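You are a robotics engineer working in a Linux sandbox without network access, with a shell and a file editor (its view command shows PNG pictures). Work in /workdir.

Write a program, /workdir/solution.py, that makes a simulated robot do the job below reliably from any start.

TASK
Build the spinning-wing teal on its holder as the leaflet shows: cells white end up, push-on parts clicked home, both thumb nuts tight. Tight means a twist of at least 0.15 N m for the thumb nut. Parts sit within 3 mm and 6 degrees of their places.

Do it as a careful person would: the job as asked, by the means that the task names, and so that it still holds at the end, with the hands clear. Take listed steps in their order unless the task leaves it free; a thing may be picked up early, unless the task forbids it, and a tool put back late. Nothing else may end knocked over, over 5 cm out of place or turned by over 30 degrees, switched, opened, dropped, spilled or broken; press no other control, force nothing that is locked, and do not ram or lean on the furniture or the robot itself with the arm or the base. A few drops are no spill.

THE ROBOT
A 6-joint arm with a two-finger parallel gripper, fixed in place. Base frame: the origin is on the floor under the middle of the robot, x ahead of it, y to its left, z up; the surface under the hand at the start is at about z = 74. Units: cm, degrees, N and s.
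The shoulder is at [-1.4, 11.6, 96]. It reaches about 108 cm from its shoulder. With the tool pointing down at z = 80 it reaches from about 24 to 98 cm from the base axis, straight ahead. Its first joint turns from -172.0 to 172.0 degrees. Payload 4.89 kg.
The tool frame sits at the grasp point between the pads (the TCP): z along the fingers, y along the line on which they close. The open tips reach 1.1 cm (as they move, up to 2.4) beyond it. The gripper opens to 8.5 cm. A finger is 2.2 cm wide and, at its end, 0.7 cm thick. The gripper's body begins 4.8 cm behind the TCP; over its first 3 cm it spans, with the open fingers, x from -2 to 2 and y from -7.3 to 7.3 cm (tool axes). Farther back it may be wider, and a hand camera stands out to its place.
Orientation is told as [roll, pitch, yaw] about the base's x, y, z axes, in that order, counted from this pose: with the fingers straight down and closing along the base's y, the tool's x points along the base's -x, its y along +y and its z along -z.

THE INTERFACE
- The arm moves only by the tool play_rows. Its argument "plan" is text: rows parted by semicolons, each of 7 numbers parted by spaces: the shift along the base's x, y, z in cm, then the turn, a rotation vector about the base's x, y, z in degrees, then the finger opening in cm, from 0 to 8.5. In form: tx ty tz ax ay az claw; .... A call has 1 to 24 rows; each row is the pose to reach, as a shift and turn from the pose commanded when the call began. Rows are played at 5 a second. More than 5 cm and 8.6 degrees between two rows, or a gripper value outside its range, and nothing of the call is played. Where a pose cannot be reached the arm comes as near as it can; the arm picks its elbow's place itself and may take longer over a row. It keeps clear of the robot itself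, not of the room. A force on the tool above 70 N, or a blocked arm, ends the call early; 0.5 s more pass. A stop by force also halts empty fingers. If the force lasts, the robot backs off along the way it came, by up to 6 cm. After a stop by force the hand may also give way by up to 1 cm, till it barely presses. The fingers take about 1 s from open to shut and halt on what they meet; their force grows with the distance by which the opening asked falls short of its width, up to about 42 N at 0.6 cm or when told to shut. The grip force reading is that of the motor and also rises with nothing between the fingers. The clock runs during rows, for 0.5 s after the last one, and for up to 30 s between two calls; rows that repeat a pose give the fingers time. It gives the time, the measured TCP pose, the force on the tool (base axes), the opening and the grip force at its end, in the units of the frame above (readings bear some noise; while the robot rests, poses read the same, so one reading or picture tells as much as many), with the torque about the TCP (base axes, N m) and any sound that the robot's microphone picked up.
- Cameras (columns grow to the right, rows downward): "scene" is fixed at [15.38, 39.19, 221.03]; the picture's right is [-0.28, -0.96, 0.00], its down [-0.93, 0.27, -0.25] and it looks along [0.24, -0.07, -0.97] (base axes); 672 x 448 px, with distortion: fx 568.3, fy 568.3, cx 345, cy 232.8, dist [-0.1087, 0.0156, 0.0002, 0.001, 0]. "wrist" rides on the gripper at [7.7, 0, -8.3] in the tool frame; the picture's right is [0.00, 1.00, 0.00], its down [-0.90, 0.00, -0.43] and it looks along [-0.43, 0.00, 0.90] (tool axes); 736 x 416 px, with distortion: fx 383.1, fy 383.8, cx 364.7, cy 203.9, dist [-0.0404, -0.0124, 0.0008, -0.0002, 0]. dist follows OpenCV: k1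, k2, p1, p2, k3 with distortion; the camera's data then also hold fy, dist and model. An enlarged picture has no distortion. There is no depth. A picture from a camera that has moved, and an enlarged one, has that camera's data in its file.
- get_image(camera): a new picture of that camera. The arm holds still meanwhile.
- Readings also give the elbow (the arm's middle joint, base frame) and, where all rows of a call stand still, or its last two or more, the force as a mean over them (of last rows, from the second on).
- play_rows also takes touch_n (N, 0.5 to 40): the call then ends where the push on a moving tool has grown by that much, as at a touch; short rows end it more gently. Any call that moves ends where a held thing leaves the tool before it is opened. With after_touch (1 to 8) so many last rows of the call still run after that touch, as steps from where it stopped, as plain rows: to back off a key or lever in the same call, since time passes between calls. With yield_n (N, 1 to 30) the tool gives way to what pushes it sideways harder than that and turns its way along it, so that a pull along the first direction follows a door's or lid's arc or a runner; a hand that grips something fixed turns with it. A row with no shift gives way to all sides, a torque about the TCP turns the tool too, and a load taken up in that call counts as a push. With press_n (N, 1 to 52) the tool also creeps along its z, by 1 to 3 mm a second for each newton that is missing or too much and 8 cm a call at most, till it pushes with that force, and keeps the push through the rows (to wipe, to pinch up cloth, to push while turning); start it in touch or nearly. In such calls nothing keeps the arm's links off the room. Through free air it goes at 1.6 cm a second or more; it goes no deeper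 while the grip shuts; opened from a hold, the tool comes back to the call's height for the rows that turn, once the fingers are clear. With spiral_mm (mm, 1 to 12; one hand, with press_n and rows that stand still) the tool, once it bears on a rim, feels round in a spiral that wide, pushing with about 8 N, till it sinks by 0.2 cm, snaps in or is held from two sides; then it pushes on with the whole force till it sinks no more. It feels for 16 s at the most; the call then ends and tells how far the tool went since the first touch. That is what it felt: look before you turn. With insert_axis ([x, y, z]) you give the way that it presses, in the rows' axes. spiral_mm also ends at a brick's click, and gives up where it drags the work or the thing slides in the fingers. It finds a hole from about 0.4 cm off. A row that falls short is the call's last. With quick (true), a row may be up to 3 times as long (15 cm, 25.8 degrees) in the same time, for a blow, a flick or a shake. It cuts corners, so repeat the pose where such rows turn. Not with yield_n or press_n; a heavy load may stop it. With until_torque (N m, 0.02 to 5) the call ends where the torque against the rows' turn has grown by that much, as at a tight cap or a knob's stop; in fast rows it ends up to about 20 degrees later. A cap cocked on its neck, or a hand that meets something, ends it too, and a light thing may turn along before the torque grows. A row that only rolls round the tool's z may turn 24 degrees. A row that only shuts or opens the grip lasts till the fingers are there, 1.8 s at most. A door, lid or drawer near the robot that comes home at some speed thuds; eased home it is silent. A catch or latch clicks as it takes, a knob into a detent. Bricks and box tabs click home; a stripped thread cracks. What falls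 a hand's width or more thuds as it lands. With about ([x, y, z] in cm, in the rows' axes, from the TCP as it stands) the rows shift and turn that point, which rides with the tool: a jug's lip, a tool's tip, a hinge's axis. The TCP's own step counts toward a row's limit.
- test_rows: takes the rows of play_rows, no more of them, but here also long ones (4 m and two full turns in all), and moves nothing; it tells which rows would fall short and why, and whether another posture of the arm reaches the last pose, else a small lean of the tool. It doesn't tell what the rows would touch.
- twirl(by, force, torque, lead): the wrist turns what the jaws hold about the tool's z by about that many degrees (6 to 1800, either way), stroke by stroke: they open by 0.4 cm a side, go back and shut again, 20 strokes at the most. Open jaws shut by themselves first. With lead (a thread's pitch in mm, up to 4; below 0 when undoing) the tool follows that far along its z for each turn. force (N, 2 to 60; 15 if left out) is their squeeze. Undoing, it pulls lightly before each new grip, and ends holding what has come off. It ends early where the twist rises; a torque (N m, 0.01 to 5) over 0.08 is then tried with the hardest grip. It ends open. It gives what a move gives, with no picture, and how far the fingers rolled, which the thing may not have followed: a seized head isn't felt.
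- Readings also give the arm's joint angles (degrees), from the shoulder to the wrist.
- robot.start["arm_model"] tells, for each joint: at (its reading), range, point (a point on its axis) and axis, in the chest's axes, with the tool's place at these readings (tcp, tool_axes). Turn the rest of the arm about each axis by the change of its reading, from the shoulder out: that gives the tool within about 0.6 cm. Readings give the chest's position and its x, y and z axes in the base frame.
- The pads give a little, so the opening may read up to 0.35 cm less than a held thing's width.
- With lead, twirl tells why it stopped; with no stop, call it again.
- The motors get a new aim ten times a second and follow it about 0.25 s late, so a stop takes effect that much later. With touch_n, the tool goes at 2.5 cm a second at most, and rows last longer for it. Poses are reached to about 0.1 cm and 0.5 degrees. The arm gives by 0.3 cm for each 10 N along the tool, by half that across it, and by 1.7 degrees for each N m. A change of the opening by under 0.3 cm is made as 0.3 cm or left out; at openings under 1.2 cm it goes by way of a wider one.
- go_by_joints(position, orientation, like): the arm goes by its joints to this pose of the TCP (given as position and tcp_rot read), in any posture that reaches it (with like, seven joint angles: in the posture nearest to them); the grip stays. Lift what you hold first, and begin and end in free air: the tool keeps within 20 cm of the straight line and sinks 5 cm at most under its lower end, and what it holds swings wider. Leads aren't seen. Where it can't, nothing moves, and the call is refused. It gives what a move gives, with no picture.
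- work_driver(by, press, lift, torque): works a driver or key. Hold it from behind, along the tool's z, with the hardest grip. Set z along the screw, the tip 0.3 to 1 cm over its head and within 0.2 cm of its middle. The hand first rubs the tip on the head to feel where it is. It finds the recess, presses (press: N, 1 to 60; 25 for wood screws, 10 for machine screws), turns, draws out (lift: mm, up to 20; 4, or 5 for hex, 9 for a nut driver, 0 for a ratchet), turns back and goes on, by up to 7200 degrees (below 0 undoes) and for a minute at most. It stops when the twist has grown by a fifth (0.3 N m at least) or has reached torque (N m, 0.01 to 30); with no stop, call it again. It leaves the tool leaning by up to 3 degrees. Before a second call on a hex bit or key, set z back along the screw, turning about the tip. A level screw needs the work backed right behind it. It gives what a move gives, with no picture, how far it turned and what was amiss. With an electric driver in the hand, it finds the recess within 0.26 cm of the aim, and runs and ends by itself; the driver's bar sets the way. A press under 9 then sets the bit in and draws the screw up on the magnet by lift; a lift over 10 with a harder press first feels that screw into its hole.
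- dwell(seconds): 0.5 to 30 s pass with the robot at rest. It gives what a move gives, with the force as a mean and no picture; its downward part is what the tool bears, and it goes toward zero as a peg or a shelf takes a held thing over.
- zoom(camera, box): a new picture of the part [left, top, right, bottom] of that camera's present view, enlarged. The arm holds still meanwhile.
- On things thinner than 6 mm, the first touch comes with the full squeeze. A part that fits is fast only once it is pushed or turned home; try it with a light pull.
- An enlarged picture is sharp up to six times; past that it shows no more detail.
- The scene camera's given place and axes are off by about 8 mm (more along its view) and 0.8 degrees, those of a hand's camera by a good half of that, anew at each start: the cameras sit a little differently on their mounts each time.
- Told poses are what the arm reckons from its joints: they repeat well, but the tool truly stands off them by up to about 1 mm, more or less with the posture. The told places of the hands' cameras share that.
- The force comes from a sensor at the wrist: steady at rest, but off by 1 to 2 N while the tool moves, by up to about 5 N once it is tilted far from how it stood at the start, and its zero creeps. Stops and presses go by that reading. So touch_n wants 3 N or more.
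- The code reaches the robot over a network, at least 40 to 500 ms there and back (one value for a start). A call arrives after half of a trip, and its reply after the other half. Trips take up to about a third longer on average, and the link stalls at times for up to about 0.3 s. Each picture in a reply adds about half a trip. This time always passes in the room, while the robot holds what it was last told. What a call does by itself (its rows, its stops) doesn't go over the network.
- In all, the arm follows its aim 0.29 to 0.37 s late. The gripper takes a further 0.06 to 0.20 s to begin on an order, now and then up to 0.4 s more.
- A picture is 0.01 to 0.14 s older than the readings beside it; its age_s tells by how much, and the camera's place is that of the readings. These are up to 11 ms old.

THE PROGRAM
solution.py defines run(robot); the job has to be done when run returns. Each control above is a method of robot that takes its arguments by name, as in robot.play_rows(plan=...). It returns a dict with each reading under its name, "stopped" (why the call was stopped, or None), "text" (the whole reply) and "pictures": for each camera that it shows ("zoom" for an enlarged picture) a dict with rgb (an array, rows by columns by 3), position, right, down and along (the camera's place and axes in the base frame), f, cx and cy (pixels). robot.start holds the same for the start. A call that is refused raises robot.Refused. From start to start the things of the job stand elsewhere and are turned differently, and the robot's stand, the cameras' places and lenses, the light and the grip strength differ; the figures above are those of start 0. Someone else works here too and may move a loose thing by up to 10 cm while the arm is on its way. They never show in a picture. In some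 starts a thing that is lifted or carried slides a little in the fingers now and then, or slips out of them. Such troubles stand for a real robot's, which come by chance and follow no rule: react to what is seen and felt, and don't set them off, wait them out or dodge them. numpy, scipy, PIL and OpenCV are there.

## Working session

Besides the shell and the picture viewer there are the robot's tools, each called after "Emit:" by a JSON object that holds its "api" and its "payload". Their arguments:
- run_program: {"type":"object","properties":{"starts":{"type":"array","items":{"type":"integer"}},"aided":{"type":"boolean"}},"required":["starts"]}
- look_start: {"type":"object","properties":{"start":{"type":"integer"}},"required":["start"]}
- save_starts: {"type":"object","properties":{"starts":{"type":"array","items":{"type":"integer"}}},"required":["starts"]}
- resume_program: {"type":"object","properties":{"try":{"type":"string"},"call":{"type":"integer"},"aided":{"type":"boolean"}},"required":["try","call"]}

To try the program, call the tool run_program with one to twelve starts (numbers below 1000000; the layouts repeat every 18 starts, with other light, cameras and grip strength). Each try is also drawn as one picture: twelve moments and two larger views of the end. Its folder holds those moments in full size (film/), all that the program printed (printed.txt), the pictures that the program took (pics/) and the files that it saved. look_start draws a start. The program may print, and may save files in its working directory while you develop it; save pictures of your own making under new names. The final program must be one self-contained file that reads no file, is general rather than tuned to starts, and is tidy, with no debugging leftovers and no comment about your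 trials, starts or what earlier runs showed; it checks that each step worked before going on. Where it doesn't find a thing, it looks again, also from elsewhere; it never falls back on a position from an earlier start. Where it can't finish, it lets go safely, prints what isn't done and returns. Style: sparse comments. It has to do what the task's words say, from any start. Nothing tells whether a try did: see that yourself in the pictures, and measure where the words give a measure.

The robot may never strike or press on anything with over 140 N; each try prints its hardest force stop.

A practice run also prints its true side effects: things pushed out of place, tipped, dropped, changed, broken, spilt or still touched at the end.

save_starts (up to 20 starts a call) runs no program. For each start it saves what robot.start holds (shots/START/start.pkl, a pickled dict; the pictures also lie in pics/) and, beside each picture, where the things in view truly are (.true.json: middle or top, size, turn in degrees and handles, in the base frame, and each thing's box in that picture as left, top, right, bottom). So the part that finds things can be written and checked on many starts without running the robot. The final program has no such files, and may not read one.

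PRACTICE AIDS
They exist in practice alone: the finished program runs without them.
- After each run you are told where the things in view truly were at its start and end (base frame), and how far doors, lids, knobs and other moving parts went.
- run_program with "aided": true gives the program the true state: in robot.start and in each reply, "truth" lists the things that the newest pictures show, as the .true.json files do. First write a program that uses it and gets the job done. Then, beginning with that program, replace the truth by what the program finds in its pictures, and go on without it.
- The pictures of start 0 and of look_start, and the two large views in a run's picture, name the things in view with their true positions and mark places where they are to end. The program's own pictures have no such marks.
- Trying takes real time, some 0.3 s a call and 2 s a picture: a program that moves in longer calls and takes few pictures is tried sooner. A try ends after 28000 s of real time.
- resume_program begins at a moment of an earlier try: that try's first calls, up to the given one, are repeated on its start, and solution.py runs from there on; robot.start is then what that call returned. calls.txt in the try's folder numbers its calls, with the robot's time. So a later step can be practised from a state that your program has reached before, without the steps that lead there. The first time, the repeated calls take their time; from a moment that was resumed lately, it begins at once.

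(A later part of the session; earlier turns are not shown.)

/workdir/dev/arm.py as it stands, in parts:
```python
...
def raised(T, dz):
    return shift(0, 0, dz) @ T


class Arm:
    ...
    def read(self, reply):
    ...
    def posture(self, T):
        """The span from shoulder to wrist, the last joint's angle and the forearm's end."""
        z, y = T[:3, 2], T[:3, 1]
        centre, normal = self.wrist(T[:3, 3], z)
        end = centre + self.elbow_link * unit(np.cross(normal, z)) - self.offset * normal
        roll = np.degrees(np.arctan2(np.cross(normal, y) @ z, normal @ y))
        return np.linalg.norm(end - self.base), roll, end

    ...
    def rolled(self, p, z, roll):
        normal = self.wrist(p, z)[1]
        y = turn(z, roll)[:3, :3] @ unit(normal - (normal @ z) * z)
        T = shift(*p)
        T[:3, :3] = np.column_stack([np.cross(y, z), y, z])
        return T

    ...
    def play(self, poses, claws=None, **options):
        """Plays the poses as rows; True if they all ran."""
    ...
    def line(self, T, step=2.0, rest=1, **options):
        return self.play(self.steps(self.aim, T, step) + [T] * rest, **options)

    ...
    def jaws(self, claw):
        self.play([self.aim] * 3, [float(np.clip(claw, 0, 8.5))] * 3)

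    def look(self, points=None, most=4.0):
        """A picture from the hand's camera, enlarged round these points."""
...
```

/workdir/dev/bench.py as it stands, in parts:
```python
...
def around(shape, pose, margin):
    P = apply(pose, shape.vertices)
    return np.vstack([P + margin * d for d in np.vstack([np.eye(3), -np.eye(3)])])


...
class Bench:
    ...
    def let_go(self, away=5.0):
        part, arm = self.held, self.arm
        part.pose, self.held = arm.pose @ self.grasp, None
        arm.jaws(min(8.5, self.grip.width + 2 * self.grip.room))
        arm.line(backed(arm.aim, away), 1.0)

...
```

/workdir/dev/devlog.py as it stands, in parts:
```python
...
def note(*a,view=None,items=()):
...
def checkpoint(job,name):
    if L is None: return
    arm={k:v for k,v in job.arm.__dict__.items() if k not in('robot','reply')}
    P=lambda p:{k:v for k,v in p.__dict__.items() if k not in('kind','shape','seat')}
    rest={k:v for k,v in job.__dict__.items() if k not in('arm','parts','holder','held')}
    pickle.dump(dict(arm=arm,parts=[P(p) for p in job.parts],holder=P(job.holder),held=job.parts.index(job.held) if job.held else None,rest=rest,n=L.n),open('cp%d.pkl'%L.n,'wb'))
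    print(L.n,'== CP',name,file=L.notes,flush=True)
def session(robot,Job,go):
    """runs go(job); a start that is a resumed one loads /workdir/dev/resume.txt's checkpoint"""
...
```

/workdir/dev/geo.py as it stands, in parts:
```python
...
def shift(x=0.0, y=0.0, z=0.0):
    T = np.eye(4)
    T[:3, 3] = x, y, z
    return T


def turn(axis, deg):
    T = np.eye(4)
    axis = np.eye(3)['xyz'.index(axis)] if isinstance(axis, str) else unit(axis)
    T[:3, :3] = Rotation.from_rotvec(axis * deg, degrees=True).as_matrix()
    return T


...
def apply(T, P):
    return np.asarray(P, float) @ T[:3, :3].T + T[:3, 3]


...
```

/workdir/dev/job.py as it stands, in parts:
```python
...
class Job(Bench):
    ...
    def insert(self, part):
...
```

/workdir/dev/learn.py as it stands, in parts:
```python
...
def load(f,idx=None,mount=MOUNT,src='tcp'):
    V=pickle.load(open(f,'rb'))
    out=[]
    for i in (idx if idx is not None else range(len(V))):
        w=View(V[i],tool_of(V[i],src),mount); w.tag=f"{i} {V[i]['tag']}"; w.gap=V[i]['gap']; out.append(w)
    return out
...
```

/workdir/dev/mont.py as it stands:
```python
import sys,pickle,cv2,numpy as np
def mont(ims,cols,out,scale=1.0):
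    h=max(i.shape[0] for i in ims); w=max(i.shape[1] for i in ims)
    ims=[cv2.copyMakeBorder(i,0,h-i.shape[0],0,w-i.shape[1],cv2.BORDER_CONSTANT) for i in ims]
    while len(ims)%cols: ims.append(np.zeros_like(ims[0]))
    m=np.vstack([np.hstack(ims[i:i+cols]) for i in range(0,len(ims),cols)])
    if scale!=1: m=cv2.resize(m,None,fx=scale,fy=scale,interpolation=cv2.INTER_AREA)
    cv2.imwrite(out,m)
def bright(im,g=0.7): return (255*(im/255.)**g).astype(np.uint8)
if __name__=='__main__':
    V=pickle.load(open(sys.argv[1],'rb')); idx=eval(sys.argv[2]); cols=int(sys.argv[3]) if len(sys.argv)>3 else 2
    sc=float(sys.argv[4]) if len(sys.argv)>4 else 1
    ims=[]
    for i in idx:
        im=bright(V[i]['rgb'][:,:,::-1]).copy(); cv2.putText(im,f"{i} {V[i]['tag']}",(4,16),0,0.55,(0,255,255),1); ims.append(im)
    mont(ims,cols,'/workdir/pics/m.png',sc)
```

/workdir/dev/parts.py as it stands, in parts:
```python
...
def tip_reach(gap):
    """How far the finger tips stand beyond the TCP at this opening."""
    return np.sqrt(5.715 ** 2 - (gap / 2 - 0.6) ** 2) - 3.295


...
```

```bash
cd /workdir; cat dev/plan.py dev/bench.py dev/devlog.py dev/n.sh dev/om.py dev/ed.py dev/data.py; cat dev/resume.txt
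```

```text
from arm import *
from kinds import *

BODY = body_shape()


def hand_hits(tool, gap, others, margin):
    fingers = hand_shape(round(gap, 1))
    return (lowest(BODY, tool) < TABLE + 0.6 or collides(fingers, tool, others, margin)
            or collides(BODY, tool, others, margin + 0.4))


def tilt(T):
    """How far the tool leans from straight down."""
    return np.degrees(np.arccos(np.clip(-T[2, 2], -1, 1)))


def above_table(T, width):
    return T[2, 2] < -0.55 and lowest(hand_shape(round(width, 1)), T) > TABLE + 0.08


def backed(T, distance):
    return T @ shift(0, 0, -distance)


class Planner:
    """Chooses grips, and places to set a part down where it has to be taken anew."""

    def __init__(self, arm, others):
        self.arm, self.others = arm, others

    def near_enough(self, pose, grip):
        T = pose @ grip.tool
        return above_table(T, grip.width) and all(self.arm.reaches(E) for E in (T, raised(T, 2), backed(T, 5)))

    def clear(self, kind, pose, grip, margin=0.25):
        T, gap = pose @ grip.tool, grip.width + 2 * grip.room
        return (not any(hand_hits(backed(T, d), gap, self.others, margin) for d in (0, 2.5, 5))
                and not hand_hits(T, gap, [(kind.shape, pose)], -0.05))

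    def effort(self, pose, grip):
        T = pose @ grip.tool
        return grip.cost + tilt(T) ** 2 / 40 + abs(self.arm.posture(T)[1]) / 12 + 12 * max(0.0, -T[2, 0])

    def ranked(self, kind, pose, grips):
        """Ways to take the part, best first, as its pose (one of those that are alike) and the grip."""
        ways = [(pose @ S, g) for S in kind.alike for g in grips if (pose[2] @ S @ g.tool)[2] < -0.55]
        return sorted((w for w in ways if self.near_enough(*w)), key=lambda w: self.effort(*w))

    def direct(self, kind, pose, grips):
        """A way to take the part with one of these grips, or None."""
        ways = self.ranked(kind, pose, grips)
        return next((w for margin in (0.7, 0.2) for w in ways if self.clear(kind, *w, margin)), None)

    def regrasp(self, kind, pose, grips, spots, detour=True):
        """A way to take the part and a pose to leave it in that is nearer to allowing one of these grips, or None."""
        now = max((pose @ S)[2, 2] for S in kind.alike)
        ways = self.ranked(kind, pose, kind.grips)
        clear = lru_cache(None)(lambda i: self.clear(kind, *ways[i]))
        better = sorted((r for r in kind.rests if not r[2, 3] and r[2, 2] > min(now + 0.3, 0.9)), key=lambda r: -r[2, 2])
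        for rest in better + [None] * detour:
            laid = [resting(kind.shape, shift(*-p[:3, 3]) @ p if rest is None else rest) for p, _ in ways]
            costs = [(self.effort(p, g) + tilt(L @ g.tool) ** 2 / 40, i) for i, ((p, g), L) in enumerate(zip(ways, laid))
                     if above_table(L @ g.tool, g.width)]
            for i in islice((i for _, i in sorted(costs) if clear(i)), 6):
                for new in islice(self.places(kind, laid[i], ways[i][1], spots), 40):
                    if (self.regrasp(kind, new, grips, spots, False) if rest is None
                            else rest[2, 2] < 0.9 or self.direct(kind, new, grips)):
                        return *ways[i], new
        return None

    def places(self, kind, rest, grip, spots):
        for x, y in spots:
            poses = [shift(x, y) @ turn('z', yaw) @ rest for yaw in range(0, 360, 15)]
            for pose in sorted((p for p in poses if self.near_enough(p, grip)), key=lambda p: self.effort(p, grip)):
                if not collides(kind.shape, pose, self.others, 1.0) and self.clear(kind, pose, grip, 0.7):
                    yield pose
from plan import *
from devlog import note  # dev

LEAFLET = leaflet_shape()
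SURVEY = [(48, -14), (70, -12), (68, 20), (46, 20), (46, 58), (66, 56)]
WIDER = [(36, -24), (60, -34), (82, 2), (78, 38), (58, 72), (36, 70), (34, 38), (34, 4)]


def around(shape, pose, margin):
    P = apply(pose, shape.vertices)
    return np.vstack([P + margin * d for d in np.vstack([np.eye(3), -np.eye(3)])])


class Part:
    def __init__(self, name, kind, seat):
        self.name, self.kind, self.shape, self.seat = name, KINDS[kind], KINDS[kind].shape, seat
        self.pose, self.built = None, False


class Bench:
    """Knows where things lie, and finds, takes and sets down parts."""

    def __init__(self, arm, parts):
        self.arm, self.parts, self.holder = arm, parts, Part('holder', 'holder', None)
        self.leaflet, self.held, self.grasp, self.grip, self.bare = None, None, None, None, []

    def others(self, *without):
        known = [(p.shape, p.pose) for p in (self.holder, *self.parts)
                 if p.pose is not None and p is not self.held and p not in without]
        return known + [(LEAFLET, self.leaflet)] * (self.leaflet is not None)

    def look(self, points=None, *without):
        view = self.arm.look(points)
        view.blockers += self.others(*without)
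        if self.held:
            view.blockers.append((self.held.shape, view.tool @ self.grasp))
        return view

    def blocked(self, path, gap, margin):
        others = self.others()
        return any(hand_hits(T, gap, others, margin)
                   or self.held and collides(self.held.shape, T @ self.grasp, others, margin) for T in path)

    def travel(self, T, claw=None):
        """Goes to T: straight if that is near and free, else over the top of everything on the way."""
        arm = self.arm
        gap = arm.gap if claw is None else claw
        distance, angle = apart(arm.aim, T)
        if distance < 9 and angle < 20 and not self.blocked(arm.steps(arm.aim, T, 1.0), max(gap, arm.gap), 0.3):
            return arm.follow([arm.aim, T], claw, 2.0)
        hanging = [lowest(hand_shape(0.0), E) - E[2, 3] for E in (arm.aim, T)]
        hanging += [lowest(self.held.shape, E @ self.grasp) - E[2, 3] for E in (arm.aim, T) if self.held]
        tallest = max([3.0] + [np.ptp(p.shape.vertices[:, 2]) for p in self.parts if not p.built and p is not self.held])
        height = TABLE + tallest + 1.5 - min(hanging) if self.leaflet is not None else 106.0
        while height < 114 and self.blocked(arm.route(T, height)[1:-1], gap, 1.2):
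            height += 2
        arm.follow(arm.route(T, height), claw)

    def wide_view(self, x, y, distance=46):
        self.travel(self.arm.drawn_in(self.arm.facing((x, y, TABLE), distance, 0, 8 if x < 50 else 20)), 8.5)
        return self.arm.look()

    def colours(self, views):
        middle = (62, 20) if self.holder.pose is None else self.holder.pose[:2, 3] - (3, 0)
        out = [Colours(v, middle) for v in views]
        for c in out:
            for shape, pose in self.others():
                c.cover(shape, pose)
        return out

    def spot(self, parts, views):
        """Looks for these parts in the views; True if all were found."""
        colours = self.colours(views)
        for usual in (True, False):
            for part in sorted((p for p in parts if p.pose is None), key=lambda p: list(KINDS).index(p.kind.name)):
                score, pose = search(part.kind, colours, part.kind.usual if usual else part.kind.rests)
                note('spot', part.name, score, None if pose is None else pose[:3, 3])  # dev
                if score > (0.62 if usual else 0.52):
                    part.pose = pose
                    for c in colours:
                        c.cover(part.shape, pose)
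        return all(p.pose is not None for p in parts)

    def survey(self):
        """Finds the holder, the leaflet and all loose parts, and notes where the table is bare."""
        loose = [p for p in self.parts if not p.built and p is not self.held]
        views = [self.wide_view(*at) for at in SURVEY[::1 if self.arm.pose[1, 3] < 20 else -1]]
        spare = iter(WIDER)

        def find(parts):
            while not self.spot(parts, views):
                more = [self.wide_view(*at) for at in islice(spare, 4)]
                if not more:
                    return False
                views.extend(more)
            return True

        for part in loose:
            part.pose = None
        if self.holder.pose is None:
            if not find([self.holder]):
                raise Trouble('the holder was not found')
            self.leaflet = find_leaflet(self.colours(views), self.holder.pose)[1]
            self.calibrate()
            for view in views:
                view.mount = self.arm.mount
            self.leaflet = None
            self.leaflet = find_leaflet(self.colours(views), self.holder.pose)[1]
        find(loose)
        grid = np.stack(np.meshgrid(np.arange(30, 76, 2.0), np.arange(-20, 62, 2.0), TABLE), -1).reshape(-1, 3)
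        P = grid[:, None] + np.vstack([ring(0, 0, 0, r, 12) for r in (0.5, 3, 5.5)])
        colours = [Colours(v, self.holder.pose[:2, 3]) for v in views]
        self.bare = grid[(np.max([c.view.at(c['table'], P) for c in colours], axis=0) > 0.4).mean(1) > 0.93, :2]

    def calibrate(self):
        """Finds how the camera sits on the hand, from the finger pads and the holder seen from four sides."""
        arm, holder, views = self.arm, self.holder, []
        for yaw, lean in ((0, 2), (-75, 25), (85, 25), (0, 28)):
            T = arm.facing(apply(holder.pose, (0, 0, 2)), 26, yaw, lean)
            while self.blocked([T], 8.5, 2.0):
                T = backed(T, 2)
            self.travel(T, 8.5)
            views.append(arm.look())
        pads = Item(views[0].blockers[0][0], shift(), [0.005] * 6, True)
        items, slack = [Item(holder.shape, holder.pose, (2, 2, 0.1, 0.15, 0.15, 5)), pads], (0.6, 0.6, 0.8, 0.7, 0.7, 0.7)
        poses, scores, arm.mount = adjust(items, views, (1.2, 1.0, 0.8) + ROUGH + FINE, slack)
        note('calib', np.array(scores), inv(MOUNT) @ arm.mount, poses[0])  # dev
        holder.pose = poses[0]

    def locate(self, part):
        """Measures where a loose part lies from where the hand is now; False if it is not there."""
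        shape, pose = part.shape, part.pose
        view = self.look(around(shape, pose, 1.0), part)
        turns = not (part.kind.round and abs(pose[2, 2]) > 0.9)
        pose = scan(shape, pose, view, (0.9, 0.9, 0, 0, 0, 8 * turns))
        pose, score = fit(shape, pose, [view], (*part.kind.slack[:5], 10 if turns else 0.1))
        note('locate', part.name, score, inv(part.pose) @ pose, view=view, items=[(shape, pose)])  # dev
        part.pose = pose if score > 0.5 else None
        return score > 0.5

    def refind(self, part, near):
        for distance in (34, 46):
            if self.spot([part], [self.wide_view(*near[:2], distance)]):
                return
        self.survey()
        if part.pose is None:
            raise Trouble(f'the {part.name} was not found')

    def take(self, part, grips):
        """Ends with the part in one of these grips, setting it down and taking it anew where that is needed."""
        near = self.arm.pose[:3, 3]
        for _ in range(12):
            if part.pose is None:
                self.refind(part, near)
            near, planner = apply(part.pose, part.shape.middle), Planner(self.arm, self.others(part))
            way = planner.direct(part.kind, part.pose, grips)
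            way = (*way, None) if way else planner.regrasp(part.kind, part.pose, grips, self.spots(near))
            if way is None:
                raise Trouble(f'there is no way to take the {part.name}')
            part.pose, grip, new = way
            if self.pick(part, grip):
                if new is None:
                    return
                self.put_down(new)
        raise Trouble(f'the {part.name} could not be taken')

    def spots(self, near):
        """Places on the bare table to set a part down, the handiest first."""
        spots = np.vstack([near[:2], self.bare])
        out = np.linalg.norm(spots - self.arm.base[:2], axis=1)
        cost = np.linalg.norm(spots - near[:2], axis=1) + 3 * np.maximum(0, abs(out - 52) - 10)
        return spots[np.argsort(cost)][:60]

    def pick(self, part, grip):
        arm, opening, expected = self.arm, min(8.5, grip.width + 2 * grip.room), part.pose
        T = part.pose @ grip.tool
        self.travel(next(E for E in (backed(T, d) for d in (8, 6.5, 5)) if arm.reaches(E)), opening)
        if not self.locate(part):
            return False
        distance, angle = apart(expected @ grip.tool, part.pose @ grip.tool)
        if distance > 0.8 or angle > 8:
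            return False
        T = part.pose @ grip.tool
        arm.line(backed(T, 4), 1.5, rest=0)
        if not arm.line(T, 0.5, touch_n=6):
            arm.line(backed(arm.pose, 5), 1.0)
            return False
        arm.jaws(grip.width - 0.8)
        note('pick', part.name, arm.gap - grip.width, inv(T) @ arm.pose, arm.force)  # dev
        if not -0.45 < arm.gap - grip.width < 0.2:
            arm.jaws(opening)
            arm.line(backed(arm.aim, 5), 1.0)
            return False
        off = (inv(arm.pose) @ T)[:3, 3] * [1, 0, 1]
        self.held, self.grip, self.grasp = part, grip, shift(*off) @ inv(grip.tool)
        arm.line(raised(arm.aim, 2), 0.7, rest=0)
        return True

    def let_go(self, away=5.0):
        part, arm = self.held, self.arm
        part.pose, self.held = arm.pose @ self.grasp, None
        arm.jaws(min(8.5, self.grip.width + 2 * self.grip.room))
        arm.line(backed(arm.aim, away), 1.0)

    def see_held(self, view):
        """Measures how the held part sits in the fingers."""
        shape = self.held.shape
        grasp, score = fit(shape, self.grasp, [view], (0.3, 0.05, 0.05, 1, 4, 1), (0.3,) + FINE, True)
        free = fit(shape, scan(shape, self.grasp, view, (0.7, 0, 0.7, 0, 10, 0), True), [view], (0.5, 0.05, 0.5, 1, 6, 1), FINE, True)  # dev
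        c = shift(*apply(self.grasp, shape.middle))  # dev
        note('held', self.held.name, score, inv(c) @ grasp @ inv(self.grasp) @ c, 'free', free[1], inv(c) @ free[0] @ inv(self.grasp) @ c, view=view, items=[(shape, view.tool @ grasp)])  # dev
        self.grasp = grasp

    def put_down(self, pose):
        arm, part = self.arm, self.held
        self.travel(raised(pose, 2.0) @ inv(self.grasp))
        self.see_held(self.look(around(part.shape, arm.pose @ self.grasp, 0.7)))
        arm.line(raised(pose, 0.6) @ inv(self.grasp), 0.7)
        arm.line(raised(arm.aim, -0.9), 0.12, touch_n=4)
        note('down', part.name, inv(pose) @ arm.pose @ self.grasp, arm.force)  # dev
        self.let_go()
        part.pose = pose
import pickle, os, numpy as np, cv2, traceback
from scipy.spatial.transform import Rotation
L=None
SKIP=('text','pictures','truth','elbow','chest position','chest axes',"joints allow a turn about the tool's z of",'joint angles')
class Logged:
    def __init__(s, robot, n=0):
        s._r=robot; s.Refused=robot.Refused; s.start=robot.start; s.n=n; s.texts={}; s._f=open('log.txt','w'); s.notes=open('notes.txt','w'); s.k=0
    def __getattr__(s,name):
        def f(**k):
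            r=getattr(s._r,name)(**k); s.n+=1; s.texts[s.n]=r.get('text')
            a={x:(y if x!='plan' else '%d rows last %s'%(y.count(';')+1,' '.join('%g'%round(float(v),2) for v in y.split(';')[-1].split()))) for x,y in k.items()}
            extra={x:y for x,y in r.items() if x not in SKIP and 'times;' not in x and y is not None}
            print(s.n,name,*[f'{x}={y}' for x,y in a.items()],'->',' '.join(f'{x[:8]}={y}' for x,y in extra.items()),file=s._f,flush=True)
            return r
        return f
def show(x):
    if isinstance(x,np.ndarray) and x.shape==(4,4):
        return '<%s|%s>'%(' '.join('%.2f'%v for v in x[:3,3]),' '.join('%.1f'%v for v in Rotation.from_matrix(x[:3,:3]).as_rotvec(degrees=True)))
    if isinstance(x,np.ndarray): return '['+' '.join('%.2f'%v for v in x.ravel())+']'
    if isinstance(x,(float,np.floating)): return '%.2f'%x
    return str(x)[:90]
def note(*a,view=None,items=()):
    t=' '.join(map(show,a))
    if L is None: print(t); return
    if view is not None:
        L.k+=1; t+=' #%d'%L.k
        im=(255*(view.rgb[:,:,::-1]/255.)**0.75).astype(np.uint8).copy()
        for sh,T in items:
            for p in view.outline(sh,T,0.1)[1]: im[int(round(p[1])),int(round(p[0]))]=(255,0,255)
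        cv2.putText(im,'%d %s %s'%(L.k,a[0],show(a[1])),(4,16),0,0.55,(0,255,255),1); cv2.imwrite('o%d.jpg'%L.k,im,[1,93])
        from kinds import KINDS
        names={id(k.shape):n for n,k in KINDS.items()}
        pickle.dump(dict(rgb=view.rgb,f=view.f,cx=view.centre[0],cy=view.centre[1],tool=view.tool,mount=view.mount,gap=L.job.arm.gap,
            blockers=[(names[id(s)],T) for s,T in view.blockers if id(s) in names],items=[(names.get(id(s)),T) for s,T in items]),open('v%d.pkl'%L.k,'wb'))
    print(L.n,t,file=L.notes,flush=True); print('#',t,file=L._f,flush=True)
def checkpoint(job,name):
    if L is None: return
    arm={k:v for k,v in job.arm.__dict__.items() if k not in('robot','reply')}
    P=lambda p:{k:v for k,v in p.__dict__.items() if k not in('kind','shape','seat')}
    rest={k:v for k,v in job.__dict__.items() if k not in('arm','parts','holder','held')}
    pickle.dump(dict(arm=arm,parts=[P(p) for p in job.parts],holder=P(job.holder),held=job.parts.index(job.held) if job.held else None,rest=rest,n=L.n),open('cp%d.pkl'%L.n,'wb'))
    print(L.n,'== CP',name,file=L.notes,flush=True)
def session(robot,Job,go):
    """runs go(job); a start that is a resumed one loads /workdir/dev/resume.txt's checkpoint"""
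    global L
    resumed=robot.start['time_s']>0.5
    if resumed:
        cp=pickle.load(open(open('/workdir/dev/resume.txt').read().strip(),'rb')); L=Logged(robot,cp['n'])
        L.start=pickle.load(open('/workdir/shots/0/start.pkl','rb')); job=Job(L)
        job.arm.__dict__.update(cp['arm']); job.__dict__.update(cp['rest']); job.holder.__dict__.update(cp['holder']); job.arm.reply=robot.start
        for p,d in zip(job.parts,cp['parts']): p.__dict__.update(d)
        job.held=None if cp['held'] is None else job.parts[cp['held']]
    else: L=Logged(robot); job=Job(L)
    L.job=job
    try: go(job)
    except Exception as e:
        note('EXC',repr(e)); print(traceback.format_exc()[-700:])
    finally: pickle.dump(L.texts,open('texts.pkl','wb'))
d=$(ls -d /workdir/runs/* | tail -1); echo $d $(date +%T); grep -v ' spot ' $d/notes.txt | sed 's/(\[\], \[\])//' | cut -c1-${1:-200}
import sys,cv2
sys.path.insert(0,'/workdir/dev')
from mont import mont
d=sys.argv[1]; idx=eval(sys.argv[2]); sc=float(sys.argv[3]) if len(sys.argv)>3 else 1
mont([cv2.imread(f'/workdir/runs/{d}/o{i}.jpg') for i in idx],int(round(2/sc)) if len(idx)>1 else 1,'/workdir/pics/m.png',sc)
def edit(f,*pairs):
    f='/workdir/dev/'+f; s=open(f).read()
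    for a,b in zip(pairs[::2],pairs[1::2]):
        assert a in s,(f,a)
        s=s.replace(a,b)
    open(f,'w').write(s)
def between(f,a,b,new):
    f='/workdir/dev/'+f; s=open(f).read(); i=s.index(a); j=s.index(b,i) if b else len(s)
    open(f,'w').write(s[:i]+new+s[j:])
import sys; sys.path.insert(0,'/workdir/dev')
import pickle,json,glob
from arm import *
from mont import mont,bright
def start_view(i):
    s=pickle.load(open(f'/workdir/shots/{i}/start.pkl','rb')); p=s['pictures']['wrist']
    K=np.array([[p['f'],0,p['cx']],[0,p.get('fy',p['f']),p['cy']],[0,0,1]]); K2=K.copy(); K2[1,1]=p['f']
    rgb=cv2.undistort(p['rgb'],K,np.array(p['dist']),None,K2)
    C=shift(*p['position']); C[:3,:3]=Rotation.from_matrix(np.column_stack([p['right'],p['down'],p['along']])).as_matrix()
    tool=C@inv(MOUNT)
    return View(dict(rgb=rgb,f=p['f'],cx=p['cx'],cy=p['cy']),tool,MOUNT,[(hand_shape(8.5),tool)])
def survey(f):
    return [View(v,v['tool'],MOUNT,[(hand_shape(v['gap']),v['tool'])]) for v in pickle.load(open(f,'rb'))]
def truth(i):
    out=[]
    for c in ('scene','wrist'):
        for t in json.load(open(f'/workdir/shots/{i%18}/pics/000_{c}.true.json'))['things']:
            if not any(t['name']==u['name'] and t.get('centre')==u.get('centre') for u in out): out.append(t)
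    return out
def old_views(f,idx):
    import learn
    M0=learn.mountf(dict(mx=-0.482,my=0.035,mz=0.27,ma=0.586,mb=0.03,mc=-0.15)); V=pickle.load(open(f,'rb')); out=[]
    for i in idx:
        t=learn.tool_of(V[i],'cam'); out.append(View(V[i],t,M0,[(hand_shape(V[i]['gap']),t)]))
    return out
def draw(v,items,up=1,step=0.12):
    im=bright(v.rgb[:,:,::-1],0.75).copy()
    if up>1: im=cv2.resize(im,None,fx=up,fy=up,interpolation=cv2.INTER_CUBIC)
    for sh,T in items:
        for p in v.outline(sh,T,step)[1]:
            q=np.round((p+0.5)*up-0.5).astype(int); im[q[1],q[0]]=(255,0,255)
    return im
def saved(run,k):
    from kinds import KINDS
    d=pickle.load(open(f'/workdir/runs/{run}/v{k}.pkl','rb'))
    v=View(d,d['tool'],d['mount'],[(hand_shape(d['gap']),d['tool'])]+[(KINDS[n].shape,T) for n,T in d['blockers']])
    return v,[(KINDS[n].shape if n else None,T) for n,T in d['items']]
/workdir/runs/014_start0/cp175.pkl
```

```bash
cd /workdir; ls runs | tail -8; tail -8 runs/015_start0/log.txt | cut -c1-330; echo /workdir/runs/015_start0/cp204.pkl > dev/resume.txt
cat > solution.py <<'E'
import sys; sys.path.insert(0,'/workdir/dev')
from job import *
import devlog
def go(j):
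    a=j.arm; part=j.held; seat=j.duck@part.seat
    note('now',inv(seat)@a.pose@j.grasp,a.posture(a.pose)[1], inv(seat)@a.pose)
    v=j.look(around(part.shape,seat,3)); note('v','a',view=v,items=[(part.shape,a.pose@j.grasp)])
    r=a.read(a.robot.twirl(by=360,force=15,torque=0.06,lead=1.0))
    print(r['text'])
    note('now',inv(seat)@a.pose@j.grasp,a.gap)
    v=j.look(around(part.shape,seat,3)); note('v','b',view=v,items=[(part.shape,a.pose@j.grasp)])
def run(robot): devlog.session(robot,Job,go)
E
```

```text
008_start34
009_start0
010_start0
011_start0
012_start0
013_start0
014_start0
015_start0
201 play_rows plan=18 rows last 5.28 -39.43 12.43 -0.11 -0.03 -44.86 1.6 -> time_s=478.7 position=[53.02, 19.06, 91.24] tcp_rot=[-0.2, 0.2, 0.0] contact_=[-1.3, 0.7, -0.6] mean for=[-1.63, 0.15, -0.48] ft_torqu=[-0.12, -0.19, 0.01] finger_g=2.37 grip_for=40.9
202 zoom camera=wrist box=[202, 159, 554, 358] -> 
# held front thumb nut 0.95 <0.03 0.00 0.03|-0.4 -0.2 -0.0> free 0.95 <0.00 0.00 0.06|-0.4 -0.3 -0.0> #5
# duck 0.67 <0.01 -0.00 -0.00|-0.0 0.0 -0.0> #6
203 play_rows plan=3 rows last 0.02 0.01 -0.97 -0.39 0.15 -0.03 1.6 -> time_s=480.8 position=[53.02, 19.07, 90.26] tcp_rot=[-0.6, 0.3, 0.0] contact_=[-0.9, -0.1, -0.2] ft_torqu=[-0.01, -0.17, 0.02] finger_g=2.37 grip_for=40.7
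204 play_rows plan=10 rows last -0.01 -0.02 -2.17 -0.1 0.13 0.07 1.6 touch_n=5 -> stopped=stopped in row 7: the force on the tool changed by as much as was asked; the commanded pose now lies on the row's line, as far along as the tool got time_s=483.0 position=[53.03, 19.04, 89.05] tcp_rot=[-0.7, 0.3, 0.0] contact_=[-0.9, 0.4, 0
# touch <0.00 0.05 0.56|0.2 -0.1 0.1> [-0.90 0.40 0.40] None
# EXC Trouble('nut')
```

Emit:
{"api": "resume_program", "payload": {"try": "015_start0", "call": 204}}

```text
start 0: the program ran to its end; ended at 497 s after 3 calls; force stops 0; side effects: none; picture: runs/016_start0/film.png
truly, at the start (base frame, cm): battery cell middle [47.8, 23.0, 75.6], turned -154.0 degrees; battery cell middle [43.1, 47.4, 75.6], turned -53.0 degrees; teal tail middle [74.8, 35.1, 74.4], turned -8.0 degrees; back shell middle [73.6, 50.7, 77.2], turned 172.0 degrees; belly shell middle [55.8, 34.7, 78.5], turned -178.0 degrees; wing motor middle [74.5, 23.7, 76.2], turned -14.0 degrees; battery bridge middle [71.2, 62.7, 74.5], turned -67.0 degrees; remote receiver middle [69.7, 2.3, 74.6], turned -139.0 degrees; thumb nut middle [47.7, 58.5, 74.7], turned 144.0 degrees; thumb nut middle [44.7, 64.1, 74.7], turned -7.0 degrees; teal head middle [56.7, 4.8, 75.7], turned 74.0 degrees; decoy wing middle [49.3, -14.0, 76.0], turned 0.0 degrees; decoy wing middle [60.3, -14.0, 76.0], turned 0.0 degrees
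truly, at the end (base frame, cm): teal tail middle [72.1, 18.9, 81.5], turned 180.0 degrees; back shell middle [59.8, 19.0, 85.2], turned -180.0 degrees; belly shell middle [59.6, 19.0, 82.5], turned 180.0 degrees; thumb nut middle [53.0, 19.0, 86.9], turned 71.0 degrees; thumb nut middle [44.7, 64.1, 74.7], turned -7.0 degrees; teal head middle [56.7, 4.8, 75.7], turned 74.0 degrees; decoy wing middle [49.3, -14.0, 76.0], turned 0.0 degrees; decoy wing middle [60.3, -14.0, 76.0], turned 0.0 degrees; leaflet middle [92.7, 18.1, 87.3], turned -92.0 degrees
time_s: 496.5
position: [53.0, 19.02, 89.13]
tcp_rot: [-0.5, -0.2, -28.5]
contact_force: [-1.4, 0.4, -0.1]
mean force: [-1.42, 0.41, -0.14]
ft_torque: [-0.1, -0.2, 0.01]
finger_gap: 3.55
grip_force: 0.1
joint angles: [7.0, 11.3, 0.0, 117.1, 128.2, 90.5, 35.4]
elbow: [14.21, 1.7, 137.7]
chest position: [-0.04, -0.0, 95.99]
chest axes: [[1.0, 0.0, 0.0], [0.0, 1.0, 0.0], [0.0, 0.0, 1.0]]
fingers rolled: 13.0
strokes: 2
stopped: the twist at the wrist rose to the torque asked for
```

```bash
cd /workdir; sh dev/n.sh; cat runs/016_start0/printed.txt | tail -20; python3 dev/om.py 016_start0 "[1,2]"
```

```text
/workdir/runs/016_start0 18:41:07
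204 now <0.01 0.05 0.56|0.2 -0.1 0.1> 7.06 <-0.02 0.03 3.44|-179.4 -0.1 -0.4>
205 v a #1
206 now <0.02 0.06 0.64|0.1 0.3 -28.4> 3.55
207 v b #2
time_s: 496.5
position: [53.0, 19.02, 89.13]
tcp_rot: [-0.5, -0.2, -28.5]
contact_force: [-1.4, 0.4, -0.1]
mean force: [-1.42, 0.41, -0.14]
ft_torque: [-0.1, -0.2, 0.01]
finger_gap: 3.55
grip_force: 0.1
joint angles: [7.0, 11.3, 0.0, 117.1, 128.2, 90.5, 35.4]
elbow: [14.21, 1.7, 137.7]
chest position: [-0.04, -0.0, 95.99]
chest axes: [[1.0, 0.0, 0.0], [0.0, 1.0, 0.0], [0.0, 0.0, 1.0]]
fingers rolled: 13.0
strokes: 2
stopped: the twist at the wrist rose to the torque asked for
```

View /workdir/pics/m.png

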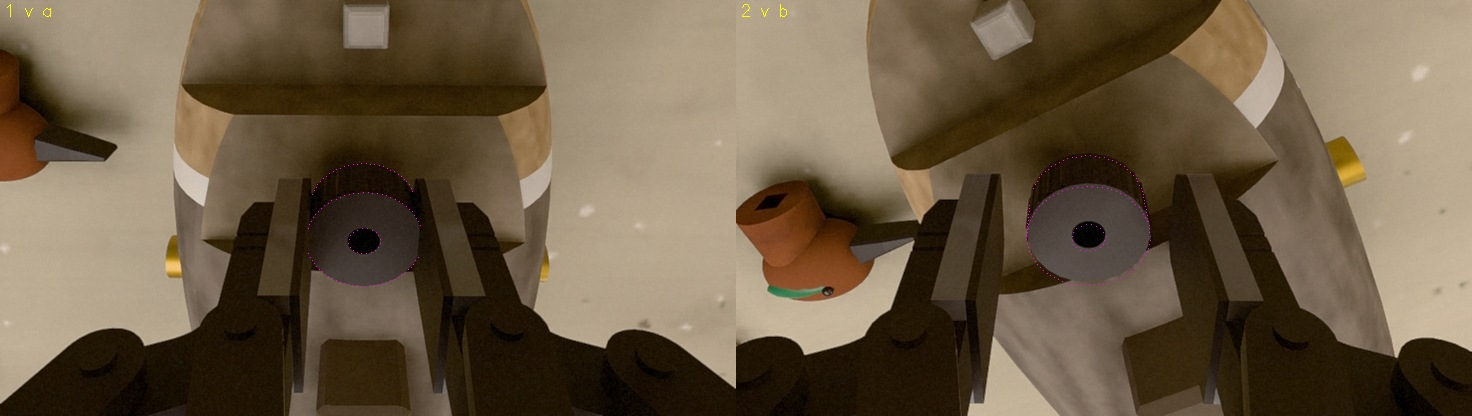

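```bash
cd /workdir; cat > solution.py <<'E'
import sys; sys.path.insert(0,'/workdir/dev')
from job import *
import devlog
def go(j):
    a=j.arm; part=j.held; seat=j.duck@part.seat
    T0=a.aim.copy()
    def rd(t): note(t,inv(seat)@a.pose@shift(0,0,tip_reach(a.gap))@turn('x',180),a.gap,a.force,a.torque*100)
    rd('start')
    for k in (5,10,15,20,25,30):
        a.line(T0@turn('z',k),rest=2); rd('held %d'%k)
        if abs(a.torque[2])>0.1: break
    a.line(T0@turn('z',10)); a.jaws(2.9); rd('open')
    for dz in (0.3,0.15,0,-0.3):
      a.line(T0); T1=raised(T0,dz); a.line(T1)
      a.play([T1@turn('z',k) for k in range(3,91,4)],until_torque=0.03); rd('free %.2f'%dz); print(a.reply['stopped'])
def run(robot): devlog.session(robot,Job,go)
E
```

```text
(no output)
```

Emit:
{"api": "resume_program", "payload": {"try": "015_start0", "call": 204}}

```text
start 0: the program ran to its end; ended at 529 s after 20 calls; force stops 0; side effects: teal back is still touched; picture: runs/017_start0/film.png
truly, at the start (base frame, cm): battery cell middle [47.8, 23.0, 75.6], turned -154.0 degrees; battery cell middle [43.1, 47.4, 75.6], turned -53.0 degrees; teal tail middle [74.8, 35.1, 74.4], turned -8.0 degrees; back shell middle [73.6, 50.7, 77.2], turned 172.0 degrees; belly shell middle [55.8, 34.7, 78.5], turned -178.0 degrees; wing motor middle [74.5, 23.7, 76.2], turned -14.0 degrees; battery bridge middle [71.2, 62.7, 74.5], turned -67.0 degrees; remote receiver middle [69.7, 2.3, 74.6], turned -139.0 degrees; thumb nut middle [47.7, 58.5, 74.7], turned 144.0 degrees; thumb nut middle [44.7, 64.1, 74.7], turned -7.0 degrees; teal head middle [56.7, 4.8, 75.7], turned 74.0 degrees; decoy wing middle [49.3, -14.0, 76.0], turned 0.0 degrees; decoy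 wing middle [60.3, -14.0, 76.0], turned 0.0 degrees
truly, at the end (base frame, cm): teal tail middle [72.1, 18.9, 81.5], turned 180.0 degrees; back shell middle [59.9, 19.0, 85.2], turned 180.0 degrees; belly shell middle [59.6, 19.0, 82.5], turned 180.0 degrees; thumb nut middle [53.0, 19.0, 87.0], turned 92.0 degrees; thumb nut middle [44.7, 64.1, 74.7], turned -7.0 degrees; teal head middle [56.7, 4.8, 75.7], turned 74.0 degrees; decoy wing middle [49.3, -14.0, 76.0], turned 0.0 degrees; decoy wing middle [60.3, -14.0, 76.0], turned 0.0 degrees; leaflet middle [92.7, 18.1, 87.3], turned -92.0 degrees
None
None
stopped in row 11: the torque grew by the amount asked; the commanded pose is now the measured one
stopped in row 8: the torque grew by the amount asked; the commanded pose is now the measured one
```

```bash
cd /workdir; sh dev/n.sh
```

```text
/workdir/runs/017_start0 18:43:50
204 start <-0.00 0.05 1.05|0.6 -0.3 0.0> 2.37 [-0.90 0.40 0.40] [-10.00 -18.00 0.00]
205 held 5 <-0.00 0.03 1.05|0.8 -0.3 -4.9> 2.37 [-2.20 -3.20 0.70] [-28.00 -21.00 0.00]
206 held 10 <0.00 0.04 1.04|1.0 -0.4 -10.1> 2.37 [-1.60 -3.60 0.40] [-19.00 -17.00 2.00]
207 held 15 <0.01 0.03 1.04|0.8 -0.3 -14.9> 2.37 [-1.70 -2.70 0.00] [-27.00 -14.00 2.00]
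208 held 20 <0.01 0.03 1.05|0.6 -0.3 -19.8> 2.37 [-1.70 -2.60 0.30] [-29.00 -9.00 1.00]
209 held 25 <0.01 0.03 1.04|0.7 -0.3 -25.0> 2.37 [-2.30 -2.60 1.00] [-29.00 -17.00 6.00]
210 held 30 <0.01 0.04 1.05|0.6 0.1 -29.9> 2.32 [-2.90 -3.00 -0.20] [-6.00 -26.00 1.00]
212 open <-0.03 -0.06 1.08|0.7 -0.3 -10.0> 2.91 [-1.20 0.30 -0.30] [-6.00 -20.00 2.00]
215 free 0.30 <-0.03 -0.06 1.41|0.7 0.2 -86.9> 2.91 [-1.30 0.60 -0.30] [-12.00 -20.00 1.00]
218 free 0.15 <0.02 -0.05 1.20|0.7 0.2 -87.0> 2.91 [-1.30 0.30 -0.60] [-8.00 -18.00 2.00]
221 free 0.00 <0.00 -0.07 1.12|0.6 -0.1 -38.9> 2.91 [-1.40 -0.10 -0.30] [-2.00 -23.00 1.00]
224 free -0.30 <0.10 0.00 0.77|0.5 -0.5 -20.3> 2.91 [-1.10 0.20 -0.70] [-10.00 -10.00 0.00]
```

```bash
cd /workdir; cat > solution.py <<'E'
import sys; sys.path.insert(0,'/workdir/dev')
from job import *
import devlog
def go(j):
    a=j.arm; part=j.held; seat=j.duck@part.seat
    def rd(t): note(t,inv(seat)@a.pose@shift(0,0,tip_reach(a.gap))@turn('x',180),a.gap,a.force,a.torque*100,a.reply.get('heard'),a.reply['stopped'])
    j.let_go(3.5); a.jaws(0)
    def top(h,roll): return a.rolled(apply(seat,(0,0,h+tip_reach(0))),-UP,roll)
    h=1.51+0.56
    for k in range(8):
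        a.play([top(h+0.4,r) for r in np.linspace(a.posture(a.aim)[1],-160,16 if k else 22)]+[top(h+0.4,-160)])
        a.line(top(h-0.4,-160),0.12,touch_n=4); rd('touch')
        T=a.aim.copy()
        a.play([T]*2+[T@turn('z',r) for r in np.linspace(20,160,8)],press_n=8); rd('half')
        T=a.aim.copy()
        a.play([T@turn('z',r) for r in np.linspace(20,160,8)],press_n=8); rd('spun')
        h=(inv(seat)@a.pose)[2,3]-tip_reach(0)
        a.line(top(h+0.5,160),0.5)
    checkpoint(j,'spun')
    v=j.look(around(part.shape,seat,3)); note('v','b',view=v,items=[(part.shape,seat)])
def run(robot): devlog.session(robot,Job,go)
E
```

```text
(no output)
```

Emit:
{"api": "resume_program", "payload": {"try": "015_start0", "call": 204}}

```text
start 0: the program ran to its end; ended at 604 s after 58 calls; force stops 0; side effects: none; picture: runs/018_start0/film.png
truly, at the start (base frame, cm): battery cell middle [47.8, 23.0, 75.6], turned -154.0 degrees; battery cell middle [43.1, 47.4, 75.6], turned -53.0 degrees; teal tail middle [74.8, 35.1, 74.4], turned -8.0 degrees; back shell middle [73.6, 50.7, 77.2], turned 172.0 degrees; belly shell middle [55.8, 34.7, 78.5], turned -178.0 degrees; wing motor middle [74.5, 23.7, 76.2], turned -14.0 degrees; battery bridge middle [71.2, 62.7, 74.5], turned -67.0 degrees; remote receiver middle [69.7, 2.3, 74.6], turned -139.0 degrees; thumb nut middle [47.7, 58.5, 74.7], turned 144.0 degrees; thumb nut middle [44.7, 64.1, 74.7], turned -7.0 degrees; teal head middle [56.7, 4.8, 75.7], turned 74.0 degrees; decoy wing middle [49.3, -14.0, 76.0], turned 0.0 degrees; decoy wing middle [60.3, -14.0, 76.0], turned 0.0 degrees
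truly, at the end (base frame, cm): teal tail middle [72.1, 18.9, 81.5], turned 180.0 degrees; back shell middle [59.8, 19.1, 85.2], turned -180.0 degrees; belly shell middle [59.6, 19.0, 82.5], turned 180.0 degrees; thumb nut middle [53.0, 19.0, 86.4], turned 86.0 degrees; thumb nut middle [44.7, 64.1, 74.7], turned -7.0 degrees; teal head middle [56.7, 4.8, 75.7], turned 74.0 degrees; decoy wing middle [49.3, -14.0, 76.0], turned 0.0 degrees; decoy wing middle [60.3, -14.0, 76.0], turned 0.0 degrees; leaflet middle [92.7, 18.1, 87.3], turned -92.0 degrees
```

```bash
cd /workdir; sh dev/n.sh 150
```

```text
/workdir/runs/018_start0 18:48:36
209 touch <-0.02 -0.06 2.08|-0.2 -0.1 166.8> 0.00 [-1.40 -0.20 0.20] [-1.00 -25.00 2.00] None stopped in row 6: the force on the tool changed by as mu
210 half <0.05 0.01 2.05|0.1 0.0 7.1> 0.00 [-3.80 -2.20 5.90] [-3.00 -14.00 2.00] None None
211 spun <-0.05 0.03 1.99|-0.1 0.1 -153.0> 0.00 [-4.20 -2.70 7.20] [-7.00 -13.00 1.00] None None
216 touch <-0.01 -0.11 2.02|0.2 0.3 166.6> 0.00 [-0.90 -0.30 0.10] [0.00 -15.00 0.00] None stopped in row 3: the force on the tool changed by as much 
217 half <-0.02 0.09 1.96|0.2 0.2 6.6> 0.00 [-2.10 -5.80 9.90] [-23.00 -1.00 4.00] None None
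218 spun <0.03 0.08 1.92|-0.4 0.8 -153.3> 0.00 [-4.10 -2.30 7.20] [-17.00 -17.00 3.00] None None
223 touch <-0.02 -0.15 1.92|-0.2 -0.1 166.6> 0.00 [-1.00 0.70 -0.20] [-8.00 -17.00 2.00] None stopped in row 3: the force on the tool changed by as mu
224 half <-0.00 -0.11 1.86|0.3 -0.2 6.7> 0.00 [-1.50 -0.80 7.10] [-17.00 -23.00 1.00] None None
225 spun <0.00 -0.05 1.82|0.1 0.6 -153.4> 0.00 [-3.60 -3.70 11.20] [-18.00 -11.00 3.00] None None
230 touch <-0.01 -0.08 1.84|0.0 0.2 166.6> 0.00 [-1.30 0.90 -0.20] [-13.00 -22.00 0.00] None stopped in row 3: the force on the tool changed by as muc
231 half <-0.02 0.06 1.78|0.1 0.1 7.0> 0.00 [-3.40 -3.10 6.20] [-3.00 -10.00 2.00] None None
232 spun <-0.01 0.04 1.73|-0.2 0.3 -153.0> 0.00 [-3.90 -2.70 7.20] [-10.00 -11.00 1.00] None None
237 touch <-0.00 -0.11 1.74|0.3 -0.0 166.5> 0.00 [-1.20 0.20 -0.20] [-3.00 -21.00 1.00] None stopped in row 3: the force on the tool changed by as muc
238 half <-0.04 0.02 1.68|0.4 0.4 6.4> 0.00 [-1.30 -2.90 6.90] [-10.00 -17.00 4.00] None None
239 spun <-0.06 0.03 1.64|-0.6 1.4 -153.4> 0.00 [-1.40 -4.00 9.10] [-15.00 -12.00 4.00] None None
244 touch <0.02 -0.16 1.66|0.4 0.7 166.6> 0.00 [-1.80 0.20 -0.20] [-4.00 -24.00 1.00] None stopped in row 4: the force on the tool changed by as much 
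245 half <-0.04 -0.02 1.62|-0.2 0.3 6.8> 0.00 [-0.80 -3.50 6.20] [-15.00 -17.00 1.00] None None
246 spun <-0.02 0.04 1.58|-0.2 0.5 -153.2> 0.00 [-1.40 -3.40 9.30] [-3.00 -19.00 4.00] None None
251 touch <0.03 -0.12 1.57|0.2 0.3 166.6> 0.00 [-0.90 0.10 0.70] [-1.00 -19.00 1.00] None stopped in row 4: the force on the tool changed by as much a
252 half <-0.05 -0.03 1.53|0.1 0.2 6.9> 0.00 [-1.70 -2.80 6.90] [-6.00 -11.00 3.00] None None
253 spun <-0.08 0.04 1.48|-0.5 0.7 -153.2> 0.00 [-1.50 -3.80 9.10] [-20.00 -1.00 7.00] None None
258 touch <0.07 -0.17 1.49|0.1 0.6 166.4> 0.00 [-1.00 -0.10 -0.50] [0.00 -18.00 0.00] None stopped in row 4: the force on the tool changed by as much 
259 half <0.16 -0.20 1.50|-0.1 0.0 6.4> 0.00 [-2.60 0.40 8.70] [-4.00 -21.00 4.00] None None
260 spun <0.10 -0.09 1.49|-0.1 -0.0 -153.4> 0.00 [-2.30 -0.80 8.60] [-4.00 -8.00 7.00] None None
261 == CP spun
262 v b #1
```

```bash
cd /workdir; echo /workdir/runs/018_start0/cp261.pkl > dev/resume.txt; python3 - <<'E'
import pickle
t=pickle.load(open('/workdir/runs/018_start0/texts.pkl','rb')); print(t[253][-400:])
E
cat > solution.py <<'E'
import sys; sys.path.insert(0,'/workdir/dev')
from job import *
import devlog
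def go(j):
    a=j.arm; part=j.parts[8]; seat=j.duck@part.seat
    def rd(t): note(t,inv(seat)@a.pose@shift(0,0,tip_reach(a.gap))@turn('x',180),a.gap,a.force,a.torque*100,a.reply.get('heard'),a.reply['stopped'])
    a.aim=a.pose.copy()
    def at(h,r): return seat@turn('z',-r)@shift(0.5,0,h+tip_reach(2.4))@turn('x',180)
    a.play([a.rolled(at(3.5,0)[:3,3],-UP,r) for r in np.linspace(160,0,21)]); a.jaws(3.0); a.line(at(2,-20)); a.aim=a.pose.copy(); rd('above')
    a.line(at(0.5,-20),0.3,touch_n=6); rd('down')
    for k in range(3):
        a.jaws(1.6); rd('shut')
        for r in range(-15,21,5):
            a.line(at(0.5,r),rest=2); rd(r)
            if abs(a.torque[2])>0.9: break
        a.jaws(3.0); rd('open'); a.line(at(0.5,-20))
def run(robot): devlog.session(robot,Job,go)
E
```

```text
, 19.05, 89.48]
tcp_rot: [0.7, 0.2, -153.2]
contact_force: [-1.5, -3.8, 9.1]
ft_torque: [-0.2, -0.01, 0.07]
finger_gap: 0.0
grip_force: 29.8
joint angles: [7.0, 10.8, 0.0, 117.2, 128.4, 90.6, 160.2]
elbow: [13.81, 1.7, 137.69]
joints allow a turn about the tool's z of: [10.0, -330.0]
chest position: [-0.06, -0.01, 95.99]
chest axes: [[1.0, 0.0, 0.0002], [0.0, 1.0, 0.0002], [-0.0002, -0.0002, 1.0]]
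```

Emit:
{"api": "resume_program", "payload": {"try": "018_start0", "call": 261}}

```text
start 0: the program ran to its end; ended at 668 s after 37 calls; force stops 0; side effects: none; picture: runs/019_start0/film.png
truly, at the start (base frame, cm): battery cell middle [47.8, 23.0, 75.6], turned -154.0 degrees; battery cell middle [43.1, 47.4, 75.6], turned -53.0 degrees; teal tail middle [74.8, 35.1, 74.4], turned -8.0 degrees; back shell middle [73.6, 50.7, 77.2], turned 172.0 degrees; belly shell middle [55.8, 34.7, 78.5], turned -178.0 degrees; wing motor middle [74.5, 23.7, 76.2], turned -14.0 degrees; battery bridge middle [71.2, 62.7, 74.5], turned -67.0 degrees; remote receiver middle [69.7, 2.3, 74.6], turned -139.0 degrees; thumb nut middle [47.7, 58.5, 74.7], turned 144.0 degrees; thumb nut middle [44.7, 64.1, 74.7], turned -7.0 degrees; teal head middle [56.7, 4.8, 75.7], turned 74.0 degrees; decoy wing middle [49.3, -14.0, 76.0], turned 0.0 degrees; decoy wing middle [60.3, -14.0, 76.0], turned 0.0 degrees
truly, at the end (base frame, cm): teal tail middle [72.1, 18.9, 81.5], turned 180.0 degrees; back shell middle [59.8, 19.1, 85.2], turned -180.0 degrees; belly shell middle [59.6, 19.0, 82.5], turned 180.0 degrees; thumb nut middle [53.0, 19.0, 86.4], turned 50.0 degrees; thumb nut middle [44.7, 64.1, 74.7], turned -7.0 degrees; teal head middle [56.7, 4.8, 75.7], turned 74.0 degrees; decoy wing middle [49.3, -14.0, 76.0], turned 0.0 degrees; decoy wing middle [60.3, -14.0, 76.0], turned 0.0 degrees; leaflet middle [92.7, 18.1, 87.3], turned -92.0 degrees
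```

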